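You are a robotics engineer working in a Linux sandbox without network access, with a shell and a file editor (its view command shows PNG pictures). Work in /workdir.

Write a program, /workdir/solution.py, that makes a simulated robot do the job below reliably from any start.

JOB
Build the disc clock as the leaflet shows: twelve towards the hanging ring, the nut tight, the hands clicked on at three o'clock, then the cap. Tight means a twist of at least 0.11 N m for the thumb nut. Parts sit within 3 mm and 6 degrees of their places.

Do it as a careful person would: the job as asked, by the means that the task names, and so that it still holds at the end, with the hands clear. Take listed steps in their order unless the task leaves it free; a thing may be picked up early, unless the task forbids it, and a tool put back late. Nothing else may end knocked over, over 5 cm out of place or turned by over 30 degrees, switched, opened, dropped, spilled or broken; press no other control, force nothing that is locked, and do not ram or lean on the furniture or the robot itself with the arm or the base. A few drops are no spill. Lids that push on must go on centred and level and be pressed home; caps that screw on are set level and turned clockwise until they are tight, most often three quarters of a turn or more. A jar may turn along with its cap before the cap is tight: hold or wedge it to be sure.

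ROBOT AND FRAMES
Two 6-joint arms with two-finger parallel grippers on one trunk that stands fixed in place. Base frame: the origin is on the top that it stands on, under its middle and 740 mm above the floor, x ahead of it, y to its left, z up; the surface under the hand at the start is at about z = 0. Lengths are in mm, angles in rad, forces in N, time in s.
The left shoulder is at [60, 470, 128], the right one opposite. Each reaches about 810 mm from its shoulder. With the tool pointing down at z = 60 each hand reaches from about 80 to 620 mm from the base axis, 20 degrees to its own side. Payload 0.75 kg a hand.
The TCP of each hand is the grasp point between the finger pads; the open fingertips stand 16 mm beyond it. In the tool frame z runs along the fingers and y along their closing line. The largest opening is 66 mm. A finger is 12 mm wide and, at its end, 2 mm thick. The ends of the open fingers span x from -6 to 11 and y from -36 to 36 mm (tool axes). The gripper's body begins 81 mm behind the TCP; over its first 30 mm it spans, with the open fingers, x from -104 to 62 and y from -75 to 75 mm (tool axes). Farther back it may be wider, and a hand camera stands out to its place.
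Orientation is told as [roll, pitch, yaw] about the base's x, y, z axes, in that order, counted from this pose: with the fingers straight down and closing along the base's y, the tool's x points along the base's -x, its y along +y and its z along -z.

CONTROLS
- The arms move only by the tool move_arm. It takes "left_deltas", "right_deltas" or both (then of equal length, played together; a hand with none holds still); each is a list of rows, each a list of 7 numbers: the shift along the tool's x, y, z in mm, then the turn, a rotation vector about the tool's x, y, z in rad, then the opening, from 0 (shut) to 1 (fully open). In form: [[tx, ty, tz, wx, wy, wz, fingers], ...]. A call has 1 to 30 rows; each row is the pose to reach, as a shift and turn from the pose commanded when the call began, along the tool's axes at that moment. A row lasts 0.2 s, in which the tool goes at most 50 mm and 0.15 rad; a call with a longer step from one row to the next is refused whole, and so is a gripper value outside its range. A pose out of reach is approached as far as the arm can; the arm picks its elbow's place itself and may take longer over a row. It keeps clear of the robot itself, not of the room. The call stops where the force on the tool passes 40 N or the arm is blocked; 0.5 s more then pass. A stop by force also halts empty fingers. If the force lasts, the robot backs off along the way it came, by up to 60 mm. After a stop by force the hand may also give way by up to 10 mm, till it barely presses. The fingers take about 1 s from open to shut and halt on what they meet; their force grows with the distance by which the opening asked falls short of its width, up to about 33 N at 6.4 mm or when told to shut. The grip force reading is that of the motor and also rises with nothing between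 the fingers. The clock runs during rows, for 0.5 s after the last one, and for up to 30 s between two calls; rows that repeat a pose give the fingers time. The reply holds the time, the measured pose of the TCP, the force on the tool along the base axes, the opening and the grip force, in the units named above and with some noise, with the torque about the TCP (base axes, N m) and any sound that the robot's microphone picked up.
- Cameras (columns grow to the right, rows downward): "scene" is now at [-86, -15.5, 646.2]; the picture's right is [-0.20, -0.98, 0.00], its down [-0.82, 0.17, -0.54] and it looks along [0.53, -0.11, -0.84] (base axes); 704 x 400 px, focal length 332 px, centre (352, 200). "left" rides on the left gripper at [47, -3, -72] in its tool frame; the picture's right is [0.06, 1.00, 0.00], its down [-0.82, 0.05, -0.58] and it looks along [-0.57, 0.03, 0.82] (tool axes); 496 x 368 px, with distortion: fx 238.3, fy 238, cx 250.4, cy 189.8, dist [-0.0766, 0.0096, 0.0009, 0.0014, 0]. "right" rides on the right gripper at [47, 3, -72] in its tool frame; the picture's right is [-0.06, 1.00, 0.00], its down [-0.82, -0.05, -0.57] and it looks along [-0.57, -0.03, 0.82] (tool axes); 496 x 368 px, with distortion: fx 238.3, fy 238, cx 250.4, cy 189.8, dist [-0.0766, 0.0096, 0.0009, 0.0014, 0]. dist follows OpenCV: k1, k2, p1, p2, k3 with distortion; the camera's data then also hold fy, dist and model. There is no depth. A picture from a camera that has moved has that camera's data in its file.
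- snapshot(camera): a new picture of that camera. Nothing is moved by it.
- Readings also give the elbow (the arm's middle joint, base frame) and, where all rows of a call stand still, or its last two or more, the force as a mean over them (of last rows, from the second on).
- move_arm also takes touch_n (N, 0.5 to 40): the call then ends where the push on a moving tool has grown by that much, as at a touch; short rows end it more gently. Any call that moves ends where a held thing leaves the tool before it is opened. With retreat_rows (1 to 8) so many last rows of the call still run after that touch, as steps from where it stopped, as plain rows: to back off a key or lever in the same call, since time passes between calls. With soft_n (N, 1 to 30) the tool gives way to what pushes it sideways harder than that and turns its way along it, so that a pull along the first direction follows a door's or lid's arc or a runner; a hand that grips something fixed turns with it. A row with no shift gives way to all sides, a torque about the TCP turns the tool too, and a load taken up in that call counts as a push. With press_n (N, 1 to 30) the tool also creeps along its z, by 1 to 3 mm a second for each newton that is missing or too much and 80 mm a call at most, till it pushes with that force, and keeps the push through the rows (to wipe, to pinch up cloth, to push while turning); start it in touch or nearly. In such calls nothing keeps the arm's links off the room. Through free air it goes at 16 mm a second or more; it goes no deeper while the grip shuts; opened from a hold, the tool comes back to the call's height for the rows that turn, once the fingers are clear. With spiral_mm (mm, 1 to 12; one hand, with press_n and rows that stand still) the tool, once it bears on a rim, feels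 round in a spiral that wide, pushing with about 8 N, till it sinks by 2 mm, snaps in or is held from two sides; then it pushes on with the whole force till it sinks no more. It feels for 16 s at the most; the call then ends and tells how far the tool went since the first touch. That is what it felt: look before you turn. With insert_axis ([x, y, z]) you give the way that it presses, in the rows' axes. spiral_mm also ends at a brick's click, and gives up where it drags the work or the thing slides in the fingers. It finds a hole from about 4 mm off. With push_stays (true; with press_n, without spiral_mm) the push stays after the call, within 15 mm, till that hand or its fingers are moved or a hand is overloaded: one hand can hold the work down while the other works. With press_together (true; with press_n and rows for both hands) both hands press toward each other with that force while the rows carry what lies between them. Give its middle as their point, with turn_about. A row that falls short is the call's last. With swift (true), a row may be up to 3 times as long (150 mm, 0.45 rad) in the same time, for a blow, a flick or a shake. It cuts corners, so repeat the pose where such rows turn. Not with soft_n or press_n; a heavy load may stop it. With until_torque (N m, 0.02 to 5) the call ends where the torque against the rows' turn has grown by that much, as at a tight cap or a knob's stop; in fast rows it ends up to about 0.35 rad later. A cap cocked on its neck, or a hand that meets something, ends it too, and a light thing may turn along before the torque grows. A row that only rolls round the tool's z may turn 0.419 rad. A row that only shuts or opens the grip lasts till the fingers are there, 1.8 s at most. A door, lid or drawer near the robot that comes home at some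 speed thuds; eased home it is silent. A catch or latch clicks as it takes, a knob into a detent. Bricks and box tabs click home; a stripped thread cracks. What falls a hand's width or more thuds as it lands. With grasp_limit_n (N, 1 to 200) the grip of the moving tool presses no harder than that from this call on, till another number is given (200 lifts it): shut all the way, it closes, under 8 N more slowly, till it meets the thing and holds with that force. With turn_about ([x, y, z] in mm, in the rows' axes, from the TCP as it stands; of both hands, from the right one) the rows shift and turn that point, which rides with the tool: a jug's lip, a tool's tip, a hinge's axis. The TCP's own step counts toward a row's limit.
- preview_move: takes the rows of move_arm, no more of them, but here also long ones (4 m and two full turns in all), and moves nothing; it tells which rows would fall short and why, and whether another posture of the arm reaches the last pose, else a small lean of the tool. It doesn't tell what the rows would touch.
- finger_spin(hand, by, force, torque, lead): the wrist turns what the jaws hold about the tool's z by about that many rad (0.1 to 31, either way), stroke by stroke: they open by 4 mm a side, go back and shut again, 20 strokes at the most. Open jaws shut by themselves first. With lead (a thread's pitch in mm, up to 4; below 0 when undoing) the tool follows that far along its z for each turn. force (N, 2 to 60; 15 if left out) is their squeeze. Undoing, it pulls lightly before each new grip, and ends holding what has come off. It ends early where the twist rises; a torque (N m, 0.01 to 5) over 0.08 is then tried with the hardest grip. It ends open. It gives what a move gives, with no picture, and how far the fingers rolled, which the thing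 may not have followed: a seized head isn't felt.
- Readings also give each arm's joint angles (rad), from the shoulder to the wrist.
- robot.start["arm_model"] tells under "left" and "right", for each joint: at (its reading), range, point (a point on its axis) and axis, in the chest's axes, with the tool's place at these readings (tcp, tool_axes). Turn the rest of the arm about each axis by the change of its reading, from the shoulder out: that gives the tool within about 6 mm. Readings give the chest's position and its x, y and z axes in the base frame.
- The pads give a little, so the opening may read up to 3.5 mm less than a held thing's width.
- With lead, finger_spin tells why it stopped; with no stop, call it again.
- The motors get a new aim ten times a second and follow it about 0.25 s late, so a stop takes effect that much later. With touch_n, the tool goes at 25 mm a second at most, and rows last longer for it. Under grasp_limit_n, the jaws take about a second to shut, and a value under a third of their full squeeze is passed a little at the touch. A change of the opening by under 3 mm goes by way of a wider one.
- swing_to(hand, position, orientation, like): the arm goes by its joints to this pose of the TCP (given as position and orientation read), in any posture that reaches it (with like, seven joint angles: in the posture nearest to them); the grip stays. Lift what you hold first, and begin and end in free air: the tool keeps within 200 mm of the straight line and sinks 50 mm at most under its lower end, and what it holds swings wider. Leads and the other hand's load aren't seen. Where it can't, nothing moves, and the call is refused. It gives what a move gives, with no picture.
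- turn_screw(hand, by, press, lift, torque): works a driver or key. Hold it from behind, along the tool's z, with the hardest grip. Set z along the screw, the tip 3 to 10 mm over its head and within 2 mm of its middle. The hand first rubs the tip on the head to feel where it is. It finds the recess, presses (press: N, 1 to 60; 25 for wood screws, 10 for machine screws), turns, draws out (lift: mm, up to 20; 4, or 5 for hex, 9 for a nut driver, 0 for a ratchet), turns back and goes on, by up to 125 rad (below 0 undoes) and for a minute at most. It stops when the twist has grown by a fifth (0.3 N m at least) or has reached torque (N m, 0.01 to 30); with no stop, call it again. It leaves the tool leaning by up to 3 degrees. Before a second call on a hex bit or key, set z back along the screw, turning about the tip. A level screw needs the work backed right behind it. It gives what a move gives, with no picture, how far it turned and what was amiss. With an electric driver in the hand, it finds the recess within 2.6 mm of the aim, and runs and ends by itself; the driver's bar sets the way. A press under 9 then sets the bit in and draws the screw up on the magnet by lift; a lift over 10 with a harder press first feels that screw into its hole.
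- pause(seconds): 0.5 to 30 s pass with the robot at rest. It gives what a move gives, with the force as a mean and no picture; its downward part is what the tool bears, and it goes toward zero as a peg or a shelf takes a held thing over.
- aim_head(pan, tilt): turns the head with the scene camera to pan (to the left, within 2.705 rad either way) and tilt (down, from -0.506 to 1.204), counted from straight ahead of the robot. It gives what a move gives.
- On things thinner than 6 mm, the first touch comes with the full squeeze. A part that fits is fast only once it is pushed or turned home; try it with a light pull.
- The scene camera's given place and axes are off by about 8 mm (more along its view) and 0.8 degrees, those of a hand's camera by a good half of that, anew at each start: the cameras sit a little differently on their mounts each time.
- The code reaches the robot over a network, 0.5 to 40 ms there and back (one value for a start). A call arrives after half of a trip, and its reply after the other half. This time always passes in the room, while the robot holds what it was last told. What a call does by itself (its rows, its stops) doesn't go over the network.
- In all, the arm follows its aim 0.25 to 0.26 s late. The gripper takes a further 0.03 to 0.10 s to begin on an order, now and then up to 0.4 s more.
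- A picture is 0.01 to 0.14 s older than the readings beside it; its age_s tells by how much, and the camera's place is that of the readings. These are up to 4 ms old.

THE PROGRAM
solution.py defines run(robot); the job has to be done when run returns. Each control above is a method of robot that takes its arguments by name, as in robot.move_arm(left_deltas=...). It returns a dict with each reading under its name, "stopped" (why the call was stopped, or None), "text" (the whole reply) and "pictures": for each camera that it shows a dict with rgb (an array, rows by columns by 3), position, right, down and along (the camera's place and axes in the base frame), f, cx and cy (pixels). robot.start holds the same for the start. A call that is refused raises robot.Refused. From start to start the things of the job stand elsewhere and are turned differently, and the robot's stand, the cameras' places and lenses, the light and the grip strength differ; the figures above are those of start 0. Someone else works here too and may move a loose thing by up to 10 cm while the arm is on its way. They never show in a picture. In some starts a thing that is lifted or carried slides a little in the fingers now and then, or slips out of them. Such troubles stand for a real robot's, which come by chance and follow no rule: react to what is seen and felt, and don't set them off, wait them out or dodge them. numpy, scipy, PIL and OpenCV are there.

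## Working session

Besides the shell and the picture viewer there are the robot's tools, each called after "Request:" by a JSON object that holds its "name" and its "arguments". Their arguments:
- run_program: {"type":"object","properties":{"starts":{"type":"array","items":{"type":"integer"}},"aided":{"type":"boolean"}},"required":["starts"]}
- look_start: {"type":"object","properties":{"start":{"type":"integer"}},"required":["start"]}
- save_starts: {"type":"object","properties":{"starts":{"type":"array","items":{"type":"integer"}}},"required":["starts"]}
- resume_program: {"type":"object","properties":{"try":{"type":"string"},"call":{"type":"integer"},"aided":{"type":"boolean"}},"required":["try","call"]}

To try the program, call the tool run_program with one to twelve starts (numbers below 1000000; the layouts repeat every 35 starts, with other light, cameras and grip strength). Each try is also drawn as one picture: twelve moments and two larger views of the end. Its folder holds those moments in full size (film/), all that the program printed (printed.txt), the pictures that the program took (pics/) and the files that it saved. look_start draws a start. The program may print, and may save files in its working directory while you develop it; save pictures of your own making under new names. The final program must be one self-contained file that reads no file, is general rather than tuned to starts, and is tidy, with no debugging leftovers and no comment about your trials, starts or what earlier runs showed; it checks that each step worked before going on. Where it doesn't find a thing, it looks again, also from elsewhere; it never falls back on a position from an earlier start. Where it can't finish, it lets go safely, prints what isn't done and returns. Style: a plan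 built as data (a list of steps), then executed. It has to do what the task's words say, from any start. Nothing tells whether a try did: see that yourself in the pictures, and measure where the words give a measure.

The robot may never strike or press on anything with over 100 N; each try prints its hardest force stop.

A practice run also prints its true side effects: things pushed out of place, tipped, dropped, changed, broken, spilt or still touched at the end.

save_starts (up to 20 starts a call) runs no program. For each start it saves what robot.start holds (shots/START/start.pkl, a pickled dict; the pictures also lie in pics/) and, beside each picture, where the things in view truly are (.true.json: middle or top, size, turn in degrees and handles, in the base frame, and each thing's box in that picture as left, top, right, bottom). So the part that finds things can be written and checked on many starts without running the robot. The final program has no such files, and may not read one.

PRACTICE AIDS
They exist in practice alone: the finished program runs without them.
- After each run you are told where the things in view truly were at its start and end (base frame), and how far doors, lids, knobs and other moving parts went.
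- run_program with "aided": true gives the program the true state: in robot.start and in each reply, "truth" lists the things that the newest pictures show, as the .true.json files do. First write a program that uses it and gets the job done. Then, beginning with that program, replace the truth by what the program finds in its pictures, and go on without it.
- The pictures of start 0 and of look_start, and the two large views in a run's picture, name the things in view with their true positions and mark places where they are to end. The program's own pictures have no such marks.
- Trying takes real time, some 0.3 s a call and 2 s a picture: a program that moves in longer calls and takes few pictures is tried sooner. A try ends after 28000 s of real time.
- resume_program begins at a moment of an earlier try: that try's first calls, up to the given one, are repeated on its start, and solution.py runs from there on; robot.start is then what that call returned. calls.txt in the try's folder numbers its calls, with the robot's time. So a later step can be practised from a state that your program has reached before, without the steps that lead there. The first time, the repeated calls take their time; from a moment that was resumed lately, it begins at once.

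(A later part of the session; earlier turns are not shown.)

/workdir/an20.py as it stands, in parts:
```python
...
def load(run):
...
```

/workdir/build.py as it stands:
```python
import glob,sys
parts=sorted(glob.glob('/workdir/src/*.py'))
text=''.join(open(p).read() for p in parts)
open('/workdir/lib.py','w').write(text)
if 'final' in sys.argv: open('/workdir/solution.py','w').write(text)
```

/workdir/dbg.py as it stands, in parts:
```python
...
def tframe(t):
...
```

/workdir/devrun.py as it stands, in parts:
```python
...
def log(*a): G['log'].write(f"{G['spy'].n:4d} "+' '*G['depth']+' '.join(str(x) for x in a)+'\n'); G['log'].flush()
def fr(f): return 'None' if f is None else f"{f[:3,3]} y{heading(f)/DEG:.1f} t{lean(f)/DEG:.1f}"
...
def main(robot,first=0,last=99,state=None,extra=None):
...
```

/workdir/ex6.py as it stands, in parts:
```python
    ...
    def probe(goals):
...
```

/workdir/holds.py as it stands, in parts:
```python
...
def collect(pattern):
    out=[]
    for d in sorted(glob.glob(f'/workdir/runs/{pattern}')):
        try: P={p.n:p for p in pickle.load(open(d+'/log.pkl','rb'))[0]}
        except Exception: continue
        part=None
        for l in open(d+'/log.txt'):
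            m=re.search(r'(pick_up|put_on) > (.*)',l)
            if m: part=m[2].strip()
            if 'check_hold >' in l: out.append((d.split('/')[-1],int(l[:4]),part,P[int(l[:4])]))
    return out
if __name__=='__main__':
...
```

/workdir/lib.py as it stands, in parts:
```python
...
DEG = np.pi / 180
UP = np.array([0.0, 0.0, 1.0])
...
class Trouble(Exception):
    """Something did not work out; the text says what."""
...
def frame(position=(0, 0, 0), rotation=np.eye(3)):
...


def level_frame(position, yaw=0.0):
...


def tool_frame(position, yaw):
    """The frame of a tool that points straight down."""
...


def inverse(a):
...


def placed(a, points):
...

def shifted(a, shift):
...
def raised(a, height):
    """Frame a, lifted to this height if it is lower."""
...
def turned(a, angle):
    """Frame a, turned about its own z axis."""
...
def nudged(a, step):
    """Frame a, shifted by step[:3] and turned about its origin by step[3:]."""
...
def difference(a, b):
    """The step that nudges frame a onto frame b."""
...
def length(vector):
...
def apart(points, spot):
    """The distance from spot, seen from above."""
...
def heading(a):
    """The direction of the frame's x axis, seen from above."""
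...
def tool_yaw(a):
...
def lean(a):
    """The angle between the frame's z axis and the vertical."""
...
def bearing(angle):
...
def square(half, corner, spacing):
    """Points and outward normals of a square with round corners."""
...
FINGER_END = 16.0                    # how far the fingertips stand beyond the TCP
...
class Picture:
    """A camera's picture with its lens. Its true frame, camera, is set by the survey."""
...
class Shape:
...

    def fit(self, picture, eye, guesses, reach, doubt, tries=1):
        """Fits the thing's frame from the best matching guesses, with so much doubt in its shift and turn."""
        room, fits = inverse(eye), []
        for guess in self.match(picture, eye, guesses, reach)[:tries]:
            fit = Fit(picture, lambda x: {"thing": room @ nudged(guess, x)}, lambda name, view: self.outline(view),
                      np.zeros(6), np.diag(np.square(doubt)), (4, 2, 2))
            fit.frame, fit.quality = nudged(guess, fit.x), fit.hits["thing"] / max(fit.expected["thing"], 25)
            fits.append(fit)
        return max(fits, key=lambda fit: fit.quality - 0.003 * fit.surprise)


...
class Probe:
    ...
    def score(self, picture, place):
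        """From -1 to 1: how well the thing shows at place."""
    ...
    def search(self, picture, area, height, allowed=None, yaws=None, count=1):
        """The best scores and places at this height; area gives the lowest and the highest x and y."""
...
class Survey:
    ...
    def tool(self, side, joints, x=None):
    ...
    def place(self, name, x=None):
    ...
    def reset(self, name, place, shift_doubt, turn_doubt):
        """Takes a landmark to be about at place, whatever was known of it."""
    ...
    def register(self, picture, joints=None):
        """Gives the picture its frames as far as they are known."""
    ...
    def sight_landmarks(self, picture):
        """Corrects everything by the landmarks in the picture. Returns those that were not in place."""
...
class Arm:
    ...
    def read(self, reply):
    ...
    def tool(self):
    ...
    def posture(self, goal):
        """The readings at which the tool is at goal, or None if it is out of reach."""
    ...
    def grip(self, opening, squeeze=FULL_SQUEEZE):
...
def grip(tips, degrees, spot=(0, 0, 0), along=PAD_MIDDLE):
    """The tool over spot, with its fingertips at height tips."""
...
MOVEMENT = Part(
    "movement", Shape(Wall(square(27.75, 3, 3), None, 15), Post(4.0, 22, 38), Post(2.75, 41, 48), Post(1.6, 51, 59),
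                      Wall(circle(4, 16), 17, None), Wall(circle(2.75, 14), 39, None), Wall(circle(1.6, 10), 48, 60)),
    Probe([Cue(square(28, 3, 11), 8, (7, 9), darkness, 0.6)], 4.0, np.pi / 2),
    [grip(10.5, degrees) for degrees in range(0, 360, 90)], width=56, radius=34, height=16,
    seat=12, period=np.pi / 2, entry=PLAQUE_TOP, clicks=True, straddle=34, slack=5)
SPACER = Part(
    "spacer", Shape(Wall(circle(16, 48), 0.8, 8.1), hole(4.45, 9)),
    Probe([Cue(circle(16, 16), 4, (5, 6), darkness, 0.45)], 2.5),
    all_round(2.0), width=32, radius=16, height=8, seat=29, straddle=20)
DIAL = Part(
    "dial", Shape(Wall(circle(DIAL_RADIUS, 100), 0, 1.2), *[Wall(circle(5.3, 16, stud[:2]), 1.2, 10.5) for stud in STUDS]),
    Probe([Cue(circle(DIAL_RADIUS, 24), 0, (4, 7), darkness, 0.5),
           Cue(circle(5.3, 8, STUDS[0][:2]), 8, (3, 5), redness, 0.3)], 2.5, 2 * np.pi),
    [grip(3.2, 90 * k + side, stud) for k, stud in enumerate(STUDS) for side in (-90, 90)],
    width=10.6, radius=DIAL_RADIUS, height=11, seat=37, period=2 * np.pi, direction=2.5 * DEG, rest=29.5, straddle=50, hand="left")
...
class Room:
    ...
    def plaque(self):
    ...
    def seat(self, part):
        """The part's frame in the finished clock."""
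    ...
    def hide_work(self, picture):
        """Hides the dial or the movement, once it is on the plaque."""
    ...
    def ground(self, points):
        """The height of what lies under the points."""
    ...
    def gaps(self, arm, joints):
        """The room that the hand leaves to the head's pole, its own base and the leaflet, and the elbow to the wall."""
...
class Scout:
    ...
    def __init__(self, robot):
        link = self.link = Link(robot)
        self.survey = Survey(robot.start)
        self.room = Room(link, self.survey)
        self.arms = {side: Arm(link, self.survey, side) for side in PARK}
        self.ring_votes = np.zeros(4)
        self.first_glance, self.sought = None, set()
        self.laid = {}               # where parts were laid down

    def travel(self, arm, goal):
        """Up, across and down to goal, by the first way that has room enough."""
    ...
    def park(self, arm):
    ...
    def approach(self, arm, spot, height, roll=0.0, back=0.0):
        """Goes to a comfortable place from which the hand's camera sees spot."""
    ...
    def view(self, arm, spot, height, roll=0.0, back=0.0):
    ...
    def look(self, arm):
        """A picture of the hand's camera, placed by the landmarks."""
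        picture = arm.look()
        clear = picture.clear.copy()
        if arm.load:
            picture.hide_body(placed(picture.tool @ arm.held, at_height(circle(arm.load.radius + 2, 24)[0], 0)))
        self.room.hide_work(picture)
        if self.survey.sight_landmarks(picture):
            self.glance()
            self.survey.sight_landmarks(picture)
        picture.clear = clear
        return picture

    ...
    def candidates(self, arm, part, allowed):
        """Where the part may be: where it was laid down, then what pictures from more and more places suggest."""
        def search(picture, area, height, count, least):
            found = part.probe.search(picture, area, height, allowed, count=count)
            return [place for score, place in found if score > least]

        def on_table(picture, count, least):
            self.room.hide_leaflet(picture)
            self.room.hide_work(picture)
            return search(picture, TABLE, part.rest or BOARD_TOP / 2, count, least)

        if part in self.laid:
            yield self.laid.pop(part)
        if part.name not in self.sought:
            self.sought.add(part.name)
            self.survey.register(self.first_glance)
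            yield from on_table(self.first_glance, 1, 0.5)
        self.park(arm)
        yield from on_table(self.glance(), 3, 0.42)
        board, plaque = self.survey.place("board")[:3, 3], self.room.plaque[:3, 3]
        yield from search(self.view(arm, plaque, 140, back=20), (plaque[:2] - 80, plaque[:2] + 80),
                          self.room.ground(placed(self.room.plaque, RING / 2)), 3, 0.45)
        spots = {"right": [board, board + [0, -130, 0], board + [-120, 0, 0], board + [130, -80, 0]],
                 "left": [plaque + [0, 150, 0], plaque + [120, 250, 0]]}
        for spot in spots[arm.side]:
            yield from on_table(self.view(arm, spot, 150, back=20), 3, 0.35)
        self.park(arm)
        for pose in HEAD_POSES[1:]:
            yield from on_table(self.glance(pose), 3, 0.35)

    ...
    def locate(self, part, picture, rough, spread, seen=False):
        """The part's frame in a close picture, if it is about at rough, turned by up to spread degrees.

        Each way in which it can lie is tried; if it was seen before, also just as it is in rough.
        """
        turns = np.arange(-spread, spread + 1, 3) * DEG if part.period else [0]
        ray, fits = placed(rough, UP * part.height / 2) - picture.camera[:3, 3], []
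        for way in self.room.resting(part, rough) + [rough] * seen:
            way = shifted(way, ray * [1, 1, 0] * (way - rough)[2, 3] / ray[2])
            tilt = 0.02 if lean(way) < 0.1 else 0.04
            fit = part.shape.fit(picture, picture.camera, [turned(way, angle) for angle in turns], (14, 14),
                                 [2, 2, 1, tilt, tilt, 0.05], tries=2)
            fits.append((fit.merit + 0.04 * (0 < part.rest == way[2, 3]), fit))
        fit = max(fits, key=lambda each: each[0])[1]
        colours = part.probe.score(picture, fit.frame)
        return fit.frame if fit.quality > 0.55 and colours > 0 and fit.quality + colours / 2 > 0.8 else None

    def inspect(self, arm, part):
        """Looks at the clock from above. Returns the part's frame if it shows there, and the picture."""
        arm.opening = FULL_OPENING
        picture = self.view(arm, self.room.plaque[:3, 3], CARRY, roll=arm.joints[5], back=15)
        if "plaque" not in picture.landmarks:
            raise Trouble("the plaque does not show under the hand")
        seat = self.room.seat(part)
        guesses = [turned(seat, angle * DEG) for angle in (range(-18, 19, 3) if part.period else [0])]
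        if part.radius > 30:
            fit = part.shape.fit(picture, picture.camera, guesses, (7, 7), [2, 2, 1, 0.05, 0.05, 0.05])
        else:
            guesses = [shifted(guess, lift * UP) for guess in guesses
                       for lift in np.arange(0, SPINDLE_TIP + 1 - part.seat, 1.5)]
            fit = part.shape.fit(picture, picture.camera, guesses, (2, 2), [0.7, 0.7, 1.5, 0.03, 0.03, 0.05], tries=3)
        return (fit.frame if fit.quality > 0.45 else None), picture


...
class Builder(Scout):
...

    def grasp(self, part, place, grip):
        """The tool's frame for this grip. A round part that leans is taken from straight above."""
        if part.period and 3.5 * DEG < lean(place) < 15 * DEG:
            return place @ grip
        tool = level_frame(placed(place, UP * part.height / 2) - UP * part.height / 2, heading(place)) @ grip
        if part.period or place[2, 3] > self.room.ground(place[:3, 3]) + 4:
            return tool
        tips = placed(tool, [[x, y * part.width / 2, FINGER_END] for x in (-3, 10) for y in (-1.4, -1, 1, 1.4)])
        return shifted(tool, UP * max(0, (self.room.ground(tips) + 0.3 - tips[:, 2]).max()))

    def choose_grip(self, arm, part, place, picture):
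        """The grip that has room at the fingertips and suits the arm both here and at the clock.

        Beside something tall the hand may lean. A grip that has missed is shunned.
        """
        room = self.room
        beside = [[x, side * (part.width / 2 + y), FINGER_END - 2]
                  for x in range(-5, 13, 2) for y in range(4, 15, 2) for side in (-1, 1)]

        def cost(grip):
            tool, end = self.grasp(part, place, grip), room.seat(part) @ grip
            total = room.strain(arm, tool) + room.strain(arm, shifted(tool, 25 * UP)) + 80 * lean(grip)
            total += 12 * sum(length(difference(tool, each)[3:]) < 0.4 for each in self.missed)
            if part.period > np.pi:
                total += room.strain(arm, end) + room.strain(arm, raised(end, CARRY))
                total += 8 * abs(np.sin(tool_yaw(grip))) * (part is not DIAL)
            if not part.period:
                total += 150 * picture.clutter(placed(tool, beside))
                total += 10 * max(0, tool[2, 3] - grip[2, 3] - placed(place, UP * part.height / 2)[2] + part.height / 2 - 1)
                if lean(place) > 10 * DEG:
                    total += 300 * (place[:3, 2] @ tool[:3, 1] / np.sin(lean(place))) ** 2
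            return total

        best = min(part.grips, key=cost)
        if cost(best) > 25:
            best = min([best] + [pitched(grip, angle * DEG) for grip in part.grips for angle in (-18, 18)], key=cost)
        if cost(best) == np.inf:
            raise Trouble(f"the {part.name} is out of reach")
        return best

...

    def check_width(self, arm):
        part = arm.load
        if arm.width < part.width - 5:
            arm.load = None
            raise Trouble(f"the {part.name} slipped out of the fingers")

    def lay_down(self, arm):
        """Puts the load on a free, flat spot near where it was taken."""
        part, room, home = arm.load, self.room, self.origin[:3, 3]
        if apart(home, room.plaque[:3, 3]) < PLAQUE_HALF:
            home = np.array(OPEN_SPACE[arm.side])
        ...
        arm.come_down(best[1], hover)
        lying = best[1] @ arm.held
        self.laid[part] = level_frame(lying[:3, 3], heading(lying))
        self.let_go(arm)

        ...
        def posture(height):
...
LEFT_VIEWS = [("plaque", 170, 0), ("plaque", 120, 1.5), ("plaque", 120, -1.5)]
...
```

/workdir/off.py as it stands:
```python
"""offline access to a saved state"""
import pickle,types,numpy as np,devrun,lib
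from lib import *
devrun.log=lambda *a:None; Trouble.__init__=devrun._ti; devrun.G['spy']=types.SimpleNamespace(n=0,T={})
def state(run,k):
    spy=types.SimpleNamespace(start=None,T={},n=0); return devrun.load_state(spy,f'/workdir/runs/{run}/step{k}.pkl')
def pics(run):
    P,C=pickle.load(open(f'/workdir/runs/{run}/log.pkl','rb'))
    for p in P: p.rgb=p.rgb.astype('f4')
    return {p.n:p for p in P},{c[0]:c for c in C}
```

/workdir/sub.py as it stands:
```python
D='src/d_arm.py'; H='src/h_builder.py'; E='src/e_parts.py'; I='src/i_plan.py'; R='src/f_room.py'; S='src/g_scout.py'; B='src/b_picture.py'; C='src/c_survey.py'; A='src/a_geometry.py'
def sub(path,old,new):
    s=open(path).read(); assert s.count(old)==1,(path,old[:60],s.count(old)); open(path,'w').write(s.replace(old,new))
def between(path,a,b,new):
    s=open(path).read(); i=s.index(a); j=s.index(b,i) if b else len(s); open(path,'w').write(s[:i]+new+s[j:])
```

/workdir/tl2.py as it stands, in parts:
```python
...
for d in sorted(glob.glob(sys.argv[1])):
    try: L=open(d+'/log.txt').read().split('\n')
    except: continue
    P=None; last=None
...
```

```bash
cd /workdir && python3 - <<'E'
from sub import *
sub('holds.py',"            if 'check_hold >' in l: out.append((d.split('/')[-1],int(l[:4]),part,P[int(l[:4])]))\n    return out","            if 'check_hold >' in l: yield (d.split('/')[-1],int(l[:4]),part,P[int(l[:4])])")
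sub('tl2.py',"    try: L=open(d+'/log.txt').read().split('\\n')","    try: L=open(d+'/log.txt').read().split('\\n'); open(d+'/log.pkl')")
sub(B,'''    def fit(self, picture, eye, guesses, reach, doubt, tries=1):''','''    def fit(self, picture, eye, guesses, reach, doubt, tries=1, reaches=(4, 2, 2)):''')
sub(B,"np.diag(np.square(doubt)), (4, 2, 2))","np.diag(np.square(doubt)), reaches)")
between(S,"        fit = max(fits, key=lambda each: each[0])[1]\n","    def inspect(self",'''        if part is DIAL and max(fit.quality for _, fit in fits) < 0.7:
            slants = [np.r_[0, 0, 15 - rough[2, 3], 0.25 * bearing(angle)] for angle in np.arange(8) * np.pi / 4]
            for slant in slants + [np.eye(6)[2] * (height - rough[2, 3]) for height in (8, 20)]:
                way = nudged(level_frame(rough[:3, 3] + ray * [1, 1, 0] * slant[2] / ray[2], heading(rough)), slant)
                fit = part.shape.fit(picture, picture.camera, [turned(way, angle) for angle in turns], (14, 14),
                                     [4, 4, 6, 0.1, 0.1, 0.08], reaches=(8, 6, 4, 2, 2))
                fits.append((fit.merit, fit))
        fit = max(fits, key=lambda each: each[0])[1]
        colours = part.probe.score(picture, fit.frame)
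        return fit.frame if fit.quality > 0.55 and colours > 0 and fit.quality + colours / 2 > 0.8 else None

''')
E
python3 build.py; cat > t12.py <<'E'
from off import *
import json,time
b=state('040_start42',7); arm=b.arms['left']
devrun.log=lambda *a:print('   ',*a) if a[0]=='fit' and V else None
V=0
for n in (144,154,156,158,163,165):
    d=json.load(open(f'runs/040_start42/pics/{n:03d}_left.json')); d['rgb']=cv2.imread(f'runs/040_start42/pics/{n:03d}_left.png')[:,:,::-1]
    p=Picture('left',d,66.); tool=p.read@inverse(b.survey.given_mounts['left'])
    b.survey.register(p,arm.posture(tool_frame(tool[:3,3],tool_yaw(tool)))); b.room.hide_work(p); b.survey.sight_landmarks(p)
    spot=np.array([152,180,29.5]); (score,near),=DIAL.probe.search(p,(spot[:2]-30,spot[:2]+30),29.5)
    t=time.time(); r=b.locate(DIAL,p,near,12)
    print(n,tool[:3,3],round(score,2),devrun.fr(near),'->',devrun.fr(r),r is not None and DIAL.probe.score(p,r),round(time.time()-t,1))
E
python3 t12.py; timeout 500 python3 th.py '0[34]*' | cut -c1-150
```

```text
144 [135.4 305.2  63.8] 0.33 [139.5 210.   29.5] y105.9 t0.0 -> None False 0.4
154 [147.6 199.5 136.4] 0.73 [154.5 190.   29.5] y12.7 t0.0 -> [160.4 181.9  15.8] y21.6 t15.9 0.8888673782348633 0.4
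156 [175.8 258.2 140.8] 0.71 [159.5 182.5  29.5] y25.4 t0.0 -> [160.  182.   15.7] y21.6 t15.6 0.8002848029136658 0.4
158 [237.5 216.2 135.3] 0.67 [159.5 192.5  29.5] y12.7 t0.0 -> [160.  182.8  16. ] y21.7 t16.4 0.6789213418960571 0.4
163 [150.7 225.9 152. ] 0.73 [157.  182.5  29.5] y25.4 t0.0 -> [160.  181.8  15.8] y21.6 t15.8 0.8305874466896057 0.4
165 [142.8 180.7 136.1] 0.83 [152.  185.   29.5] y12.7 t0.0 -> [159.7 182.4  15.7] y21.6 t15.5 0.9506802558898926 0.4
start1 75 spacer 1st d [-0.4 -0.  -0.6] [  0.2 -18.7   0.4] [0.57] 0.98 true dz 0.0 t 20 the spacer does not sit straight in the fingers
start18 52 moveme 2nd d [ 0. -0.  0.] [-0.1  0.1 -0. ] [0.94] 0 true dz -3.4 t 1 
start18 77 moveme 2nd d [-0. -0.  0.] [0. 0. 0.] [0.96] 0 true dz -2.6 t 0 
start23 70 spacer 1st d [ 0.4  0.1 -1.4] [ 0.2 30.9 -0.5] [0.21] 0.92 true dz 0.0 t 30 the spacer does not sit straight in the fingers
start23 185 washer 2nd d [0.1 0.1 0. ] [ 0.1 -1.4  0. ] [0.68] 0.84 true dz 1.8 t 2 
start26 166 washer 2nd d [ 1.4  0.3 -2.1] [ 0.1 -1.2  0. ] [0.68] 0.89 true dz 0.9 t 3 
start31 44 moveme 2nd d [-0.  -0.   0.2] [0.1 0.  0.1] [0.97] 0 true dz -4.9 t 0 
start4 37 moveme 2nd d [0.  0.  0.1] [ 0.  -0.1  0. ] [0.89] 0 true dz -3.1 t 0 
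start4 167 washer 1st d [-1.2 -0.2  0.1] [0.  0.1 0. ] [0.59] 0.73 true dz 0.0 t 1 
start18 106 spacer 1st d [ 2.6 -0.  -0.8] [-0.1 -0.3  0. ] [0.56] 0.73 true dz 0.0 t 32 
start23 252 nut 1st d [ 0.5 -0.   3.5] [ -0.3 -34.8  -0.7] [0.15] 0.67 true dz 0.0 t 46 the nut does not sit straight in the fingers
start23 242 nut 1st d [ 0.1 -0.6  7. ] [  0.  -31.2   0.1] [0.18] 0.62 true dz 0.0 t 50 the nut does not sit straight in the fingers
start23 265 nut 1st d [-0.4 -0.   0. ] [ 0.  0. -0.] [0.46] 0.46 true dz 0.0 t 1 
start12 38 moveme 2nd d [0.1 0.  0. ] [-0.1  0.  -0. ] [0.92] 0 true dz -3.4 t 0 
start17 158 dial 2nd d [ 0.1 -0.   0. ] [-0.2  0.  -0.1] [0.75] 0 true dz -2.2 t 0 
start17 518 minute 2nd d [ 0.1 -0.1 -0.1] [ 0.   0.2 -0.1] [0.94] 0 true dz -2.9 t 0 
start21 80 spacer 1st d [-1.  -0.2  1.2] [  0.2 -17.8   0.5] [0.52] 0.88 true dz 0.0 t 0 the spacer does not sit straight in the fingers
start21 195 washer 1st d [-0.4 -0.3  0.8] [ 0.   1.5 -0. ] [0.67] 0.76 true dz 0.0 t 0 
start21 197 washer 2nd d [ 0.4  0.1 -0. ] [ 0.  -2.4 -0. ] [0.8] 0 true dz 1.1 t 3 
start21 434 minute 2nd d [-0.   0.  -0.2] [ 0.  -0.2  0.2] [0.87] 0 true dz 2.8 t 4 
start21 511 minute 2nd d [ 0.1 -0.  -0.2] [-0.  -0.2 -0. ] [0.93] 0 true dz -2.4 t 3 
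start25 65 spacer 1st d [-1.4 -0.1 -0.2] [ -0.4 -21.9  -0.9] [0.68] 0.89 true dz 0.0 t 23 the spacer does not sit straight in the fingers
start25 397 minute 2nd d [ 0.1  0.  -0.6] [ -0.1   0.5 -18.9] [0.4] 0.83 true dz 0.0 t 2 
start25 427 minute 2nd d [ 0.3 -0.2 -0.4] [-0.1 -1.5  0.7] [0.88] 0 true dz -2.8 t 3 
start34 39 moveme 2nd d [0. 0. 0.] [-0.   0.   0.1] [0.93] 0 true dz -4.9 t 0 
start6 40 moveme 2nd d [-0.  -0.   0.1] [ 0.  -0.1  0.1] [0.94] 0 true dz -2.2 t 0 
start35 37 moveme 1st d [-0.8  0.  -0.1] [ -0.9 -18.8  -0.4] [0.28] 0.85 true dz 0.0 t 0 the movement does not sit straight in the fingers
start35 62 moveme 2nd d [0.  0.1 0.1] [-0. -0. -0.] [0.91] 0 true dz -2.2 t 1 
start35 67 moveme 2nd d [ 0.  0. -0.] [-0.1 -0.  -0.1] [0.93] 0 true dz -2.2 t 0 
start35 92 spacer 2nd d [0.1 0.1 1.4] [-0.1  1.6  0. ] [0.97] 0 true dz -0.7 t 1 
start40 72 spacer 1st d [-0.2 -0.1 -0.2] [-0.3 16.7  0.6] [0.36] 1.0 true dz 0.0 t 16 the spacer does not sit straight in the fingers
start40 205 washer 2nd d [0.  0.1 0.2] [ 0.2  0.3 -0. ] [0.61] 0.67 true dz -0.1 t 1 
start51 37 moveme 2nd d [-0.  -0.   0.1] [ 0.  -0.  -0.1] [0.92] 0 true dz -5.9 t 0 
start51 42 moveme 2nd d [ 0.  0. -0.] [-0.1 -0.  -0. ] [0.91] 0 true dz -6.2 t 1 
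start65 36 moveme 2nd d [-0.2  0.   0.4] [ 0.   0.1 -0. ] [0.96] 0 true dz -6.9 t 0 
start65 43 moveme 2nd d [-0.  0. -0.] [-0.  -0.1  0. ] [0.95] 0 true dz -6.4 t 1 
start65 167 washer 1st d [ 0.  -0.1  0.3] [0.  0.5 0. ] [0.69] 0.82 true dz 0.0 t 0 
start65 421 minute 2nd d [ 0.4  0.4 -0.2] [  0.1  -0.7 -13.6] [0.39] 0.82 true dz -0.7 t 0 
start67 119 dial 2nd d [ 0.1 -0.  -0.3] [ 0.3 -0.3 -0.2] [0.69] 0.69 true dz 2.8 t 1 
start67 125 dial 2nd d [ 0. -0.  0.] [ 0.   0.1 -0.1] [0.68] 0.71 true dz 3.2 t 1 
325
```

```bash
cd /workdir && python3 - <<'E'
from sub import *
sub(H,"3.5 * DEG < lean(place) < 15 * DEG","3.5 * DEG < lean(place) < 25 * DEG")
between(H,'    def grasp(self, part, place, grip):','    def choose_grip','''    def upright(self, part, place):
        """The frame by which the hand goes. A round part that leans is taken from straight above."""
        if part.period and 3.5 * DEG < lean(place) < 25 * DEG:
            return place
        return level_frame(placed(place, UP * part.height / 2) - UP * part.height / 2, heading(place))

    def dip(self, part, tool):
        """How far the fingertips would reach into what lies under them."""
        tips = placed(tool, [[x, y * part.width / 2, FINGER_END] for x in (-3, 10) for y in (-1.4, -1, 1, 1.4)])
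        return max(0, (self.room.ground(tips) + 0.3 - tips[:, 2]).max())

    def grasp(self, part, place, grip):
        """The tool's frame for this grip. For a round part that lies flat, the fingertips stay above the ground."""
        tool = self.upright(part, place) @ grip
        flat = not part.period and place[2, 3] < self.room.ground(place[:3, 3]) + 4
        return shifted(tool, UP * self.dip(part, tool) * flat)

''')
sub(H,'''                total += 10 * max(0, tool[2, 3] - grip[2, 3] - placed(place, UP * part.height / 2)[2] + part.height / 2 - 1)
''','')
sub(H,'''            total += 12 * sum(length(difference(tool, each)[3:]) < 0.4 for each in self.missed)
''','''            total += 12 * sum(length(difference(tool, each)[3:]) < 0.4 for each in self.missed)
            total += 8 * max(0, self.dip(part, self.upright(part, place) @ grip) - 2.5)
''')
between(H,'    def check_width(self, arm):','    def lay_down','''    def carries(self, arm):
        """Tells whether the hand has a load. If that has slipped out, the spot is noted."""
        if arm.load and arm.width < arm.load.width - 5:
            self.note_parting(arm, arm.tool)
        return arm.load is not None

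    def note_parting(self, arm, tool):
        lying = tool @ arm.held
        spot = lying[:3, 3] * [1, 1, 0]
        self.laid[arm.load], arm.load = level_frame(spot + self.room.ground(spot) * UP, heading(lying)), None

    def check_width(self, arm):
        part = arm.load
        if not self.carries(arm):
            raise Trouble(f"the {part.name} slipped out of the fingers")

''')
sub(H,'''        lying = best[1] @ arm.held
        self.laid[part] = level_frame(lying[:3, 3], heading(lying))
''','''        self.note_parting(arm, best[1])
''')
sub(H,'''            if arm.load:
                self.lay_down(arm)''','''            if self.carries(arm):
                self.lay_down(arm)''')
sub(S,'''            yield self.laid.pop(part)
''','''            last = self.laid.pop(part)
            yield last
            yield from on_table(self.view(arm, last[:3, 3], 140, back=20), 2, 0.45)
''')
sub(S,"# where parts were laid down","# where parts have left the hand")
sub(S,"where it was laid down, then what pictures from more and more places suggest","where it left the hand, then what pictures from more and more places suggest")
E
python3 build.py; cat > t13.py <<'E'
from off import *
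import re
# spacer grips
for run in ('040_start37','040_start68','040_start40','037_start12','037_start25','032_start18'):
    b=state(run,6); P,C=pics(run); arm=b.arms['right']
    l=[l for l in open(f'runs/{run}/log.txt') if re.search(r'locate spacer \[',l)][0]; n=int(l[:4]); p=P[n]
    x=np.array(re.search(r'\[(.*?)\]',l)[1].split(),float); place=b.locate(SPACER,p,level_frame(x),12)
    out=[]
    for k in range(3):
        g=b.choose_grip(arm,SPACER,place,p); t=b.grasp(SPACER,place,g); b.missed.append(t); j=arm.posture(t)
        out.append(f"yaw {tool_yaw(t)/DEG:.0f} lean {lean(t)/DEG:.0f} z {t[2,3]-16:.1f} J5 {j[5]:.1f} gaps {b.room.gaps(arm,j)[:3].round()}")
    print(run,devrun.fr(place),*out,sep='\n    ')
E
python3 t13.py
cat > t14.py <<'E'
from off import *
import json
from dbg import tframe
b=state('040_start62',7); arm=b.arms['left']; b.room.built=[MOVEMENT,SPACER]; j0=arm.joints.copy()
def follow(ps,hold=0):
    g=np.array([b.room.gaps(arm,j) for j in ps]).min(0); arm.joints=ps[-1]; out.append(f"{545-g[3]:.0f}/{g[:3].min():.0f}")
arm.follow=follow
for s in range(35):
    T={}
    for c in ['scene','left','right']:
        for t in json.load(open(f'shots/{s}/pics/000_{c}.true.json'))['things']: T[t['name']]=t
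    if 'clock leaflet' not in T: continue
    b.survey.reset('plaque',tframe(T['clock plaque']),1,1); lf=tframe(T['clock leaflet']); lf[2,3]=0; b.room.leaflet=lf
    dial=tframe(T['painted dial']); dial[2,3]=29.5; out=[]; arm.joints=j0.copy()
    for name,h,r in LEFT_VIEWS: b.approach(arm,b.room.plaque[:3,3],h,r,back=35)
    b.park(arm); out.append('|')
    b.approach(arm,dial[:3,3],138,0,16); v=f"view J5 {arm.joints[5]:.1f} off {apart(arm.tool[:3,3],dial[:3,3]):.0f}"
    g=b.choose_grip(arm,DIAL,dial,None); t=b.grasp(DIAL,dial,g); b.travel(arm,t@frame((0,0,-23))); v+=f" grip J5 {arm.joints[5]:.1f} lean {lean(t)/DEG:.0f}"
    b.travel(arm,raised(b.room.seat(DIAL)@g,100)); v+=f" end J5 {arm.joints[5]:.1f} {b.room.gaps(arm,arm.posture(b.room.seat(DIAL)@g))[:3].min():.0f}"
    b.park(arm)
    print(s,'wall',round(T['clock parts board']['centre'][1]+780),' '.join(out),v)
E
python3 t14.py
```

```text
040_start37
    [  58.1 -117.9   -0.2] y0.0 t0.3
    yaw 75 lean 0 z 1.8 J5 0.3 gaps [ 29. 223.  99.]
    yaw -60 lean 0 z 1.8 J5 2.6 gaps [ 44. 186.  99.]
    yaw -120 lean 0 z 1.8 J5 -2.6 gaps [ 38. 186.  99.]
040_start68
    [ 166.3 -357.1   -0. ] y-0.0 t0.3
    yaw 30 lean 0 z 2.0 J5 0.4 gaps [290.  35.  99.]
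    yaw 60 lean 0 z 2.0 J5 -0.2 gaps [288.  35.  99.]
    yaw 30 lean 0 z 2.0 J5 0.4 gaps [290.  35.  99.]
040_start40
    [ 324.6 -208.4    4.2] y-0.0 t16.7
    yaw -0 lean 0 z 6.0 J5 0.7 gaps [303. 211.  31.]
    yaw 180 lean 0 z 6.0 J5 -2.4 gaps [254. 206.  31.]
    yaw -0 lean 0 z 6.0 J5 0.7 gaps [303. 211.  31.]
037_start12
    [ 110.  -351.9    4.3] y-0.3 t19.3
    yaw 90 lean 18 z 4.4 J5 -0.2 gaps [195.  33.  99.]
    yaw 90 lean 18 z 4.4 J5 -0.2 gaps [195.  33.  99.]
    yaw 90 lean 18 z 4.4 J5 -0.2 gaps [195.  33.  99.]
037_start25
    [ 160.7 -298.6    5.1] y0.3 t19.2
    yaw 90 lean 0 z 6.9 J5 -0.6 gaps [205.  55.  99.]
    yaw -90 lean 0 z 6.9 J5 2.6 gaps [255.  35.  99.]
    yaw 90 lean 0 z 6.9 J5 -0.6 gaps [205.  55.  99.]
032_start18
    [ 36.  -76.8   8.1] y3.1 t32.6
    yaw -27 lean 18 z 7.8 J5 1.8 gaps [ 28. 204.  99.]
    yaw -27 lean 18 z 7.8 J5 1.8 gaps [ 28. 204.  99.]
    yaw -27 lean 18 z 7.8 J5 1.8 gaps [ 28. 204.  99.]
0 wall 545 529/76 342/90 309/91 521/63 | 528/66 511/99 494/60 520/53 view J5 -2.6 off 41 grip J5 -1.1 lean 0 end J5 -0.4 45
1 wall 595 530/70 437/46 397/46 529/71 | 528/68 514/92 510/30 528/30 view J5 -2.3 off 41 grip J5 -0.4 lean 0 end J5 -1.7 30
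2 wall 541 530/25 394/29 368/29 529/46 | 528/26 514/49 485/49 526/35 view J5 -1.3 off 16 grip J5 -0.4 lean 0 end J5 -0.2 65
3 wall 595 528/72 413/99 379/84 520/58 | 557/65 557/64 530/73 529/69 view J5 -2.6 off 41 grip J5 2.0 lean 0 end J5 0.0 85
4 wall 595 530/69 412/47 374/47 527/74 | 528/86 514/75 494/75 525/86 view J5 -1.8 off 16 grip J5 -0.4 lean 0 end J5 -0.1 92
5 wall 595 530/63 404/91 369/91 522/56 | 528/60 520/89 504/87 528/60 view J5 -2.6 off 41 grip J5 -1.4 lean 0 end J5 1.5 73
6 wall 595 530/66 418/92 382/92 522/62 | 534/65 534/85 530/67 520/55 view J5 -2.6 off 41 grip J5 -0.6 lean 0 end J5 -0.2 52
7 wall 594 530/67 431/40 392/40 529/69 | 533/71 541/78 530/29 528/29 view J5 -2.6 off 41 grip J5 -0.2 lean 0 end J5 -1.6 29
8 wall 595 530/66 410/51 372/51 526/65 | 528/65 525/99 520/24 528/24 view J5 -2.6 off 41 grip J5 0.7 lean 0 end J5 0.0 24
9 wall 595 530/59 418/34 379/34 529/62 | 528/66 527/99 509/99 526/67 view J5 -2.6 off 41 grip J5 -1.6 lean 0 end J5 -0.2 99
10 wall 600 530/75 421/54 382/54 526/74 | 529/77 518/76 518/76 524/72 view J5 -2.1 off 41 grip J5 -0.0 lean 0 end J5 -0.2 90
11 wall 595 529/65 410/99 375/97 521/56 | 528/60 512/81 492/77 529/60 view J5 -2.6 off 41 grip J5 1.6 lean 0 end J5 0.0 77
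12 wall 545 529/64 368/92 334/92 521/51 | 528/55 511/97 490/64 530/64 view J5 -2.6 off 41 grip J5 1.6 lean 0 end J5 -0.2 64
13 wall 595 530/46 405/77 368/77 523/43 | 528/44 522/99 522/48 528/44 view J5 -2.5 off 16 grip J5 0.1 lean 0 end J5 0.1 48
14 wall 611 526/67 411/85 377/68 519/53 | 540/61 540/90 527/49 522/49 view J5 -2.6 off 41 grip J5 -1.8 lean 0 end J5 1.2 34
15 wall 595 530/57 407/80 371/80 523/52 | 528/55 530/90 520/73 525/57 view J5 -2.6 off 41 grip J5 -0.1 lean 0 end J5 0.9 59
16 wall 595 530/55 421/63 383/63 525/50 | 536/52 536/92 517/34 528/34 view J5 -2.6 off 41 grip J5 1.8 lean 0 end J5 -0.1 34
17 wall 645 530/78 461/98 421/98 524/80 | 551/69 549/58 534/82 522/68 view J5 -2.6 off 41 grip J5 -0.5 lean 0 end J5 -0.3 67
19 wall 595 530/77 423/71 386/71 525/74 | 540/75 540/91 521/68 525/71 view J5 -2.6 off 41 grip J5 -1.4 lean 0 end J5 -1.5 71
20 wall 595 530/62 418/51 380/51 527/66 | 552/61 552/73 521/76 529/69 view J5 -2.6 off 41 grip J5 1.6 lean 0 end J5 1.2 77
21 wall 645 530/65 453/99 415/99 522/59 | 555/63 555/64 530/72 529/63 view J5 -2.6 off 41 grip J5 -1.5 lean 0 end J5 1.4 73
22 wall 545 530/49 372/30 335/30 527/53 | 528/72 523/99 523/98 525/73 view J5 -2.3 off 41 grip J5 -0.1 lean 0 end J5 -0.3 99
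23 wall 595 530/14 428/40 388/40 529/26 | 562/16 562/75 528/30 530/25 view J5 -2.6 off 41 grip J5 -1.2 lean 0 end J5 -1.5 32
24 wall 595 530/81 410/75 373/75 524/77 | 528/79 518/99 498/63 528/63 view J5 -2.6 off 41 grip J5 1.5 lean 0 end J5 -1.5 63
25 wall 595 530/65 426/70 388/70 525/67 | 542/63 542/85 525/44 528/44 view J5 -2.6 off 41 grip J5 2.0 lean 0 end J5 -0.2 44
26 wall 645 530/60 471/99 432/99 522/54 | 541/62 541/58 521/60 528/58 view J5 -2.6 off 41 grip J5 1.5 lean 0 end J5 -0.1 96
27 wall 545 530/25 400/37 362/37 527/32 | 528/24 519/80 516/62 525/27 view J5 -2.5 off 16 grip J5 -0.1 lean 0 end J5 -0.4 47
28 wall 545 530/49 374/73 339/73 523/43 | 528/46 514/64 460/37 528/37 view J5 -1.0 off 16 grip J5 1.4 lean 0 end J5 -1.1 37
29 wall 595 530/59 419/89 383/89 523/57 | 529/68 523/57 523/57 520/48 view J5 -2.6 off 41 grip J5 -0.2 lean 0 end J5 -0.4 43
30 wall 595 530/58 410/74 373/74 524/54 | 528/56 527/99 508/63 521/50 view J5 -2.6 off 41 grip J5 -1.2 lean 0 end J5 -0.4 49
31 wall 645 530/46 469/69 428/69 530/56 | 571/49 571/44 546/45 528/45 view J5 -2.6 off 41 grip J5 -1.2 lean 0 end J5 -1.6 45
32 wall 595 530/68 398/47 361/47 526/72 | 528/78 523/81 514/81 524/77 view J5 -2.6 off 41 grip J5 -0.8 lean 0 end J5 -0.3 93
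33 wall 616 530/63 430/88 392/88 523/61 | 528/63 531/76 522/76 521/54 view J5 -2.6 off 41 grip J5 -0.2 lean 0 end J5 -0.4 63
34 wall 595 530/33 414/48 376/48 527/42 | 566/33 566/66 539/57 524/32 view J5 -2.6 off 41 grip J5 -0.9 lean 0 end J5 -0.2 42
```

```bash
cd /workdir && cat > solution.py <<'E'
import sys; sys.path.insert(0,'/workdir')
import devrun,lib
lib.ATTEMPTS=5
def run(robot): devrun.main(robot)
E
```

```text
(no output)
```

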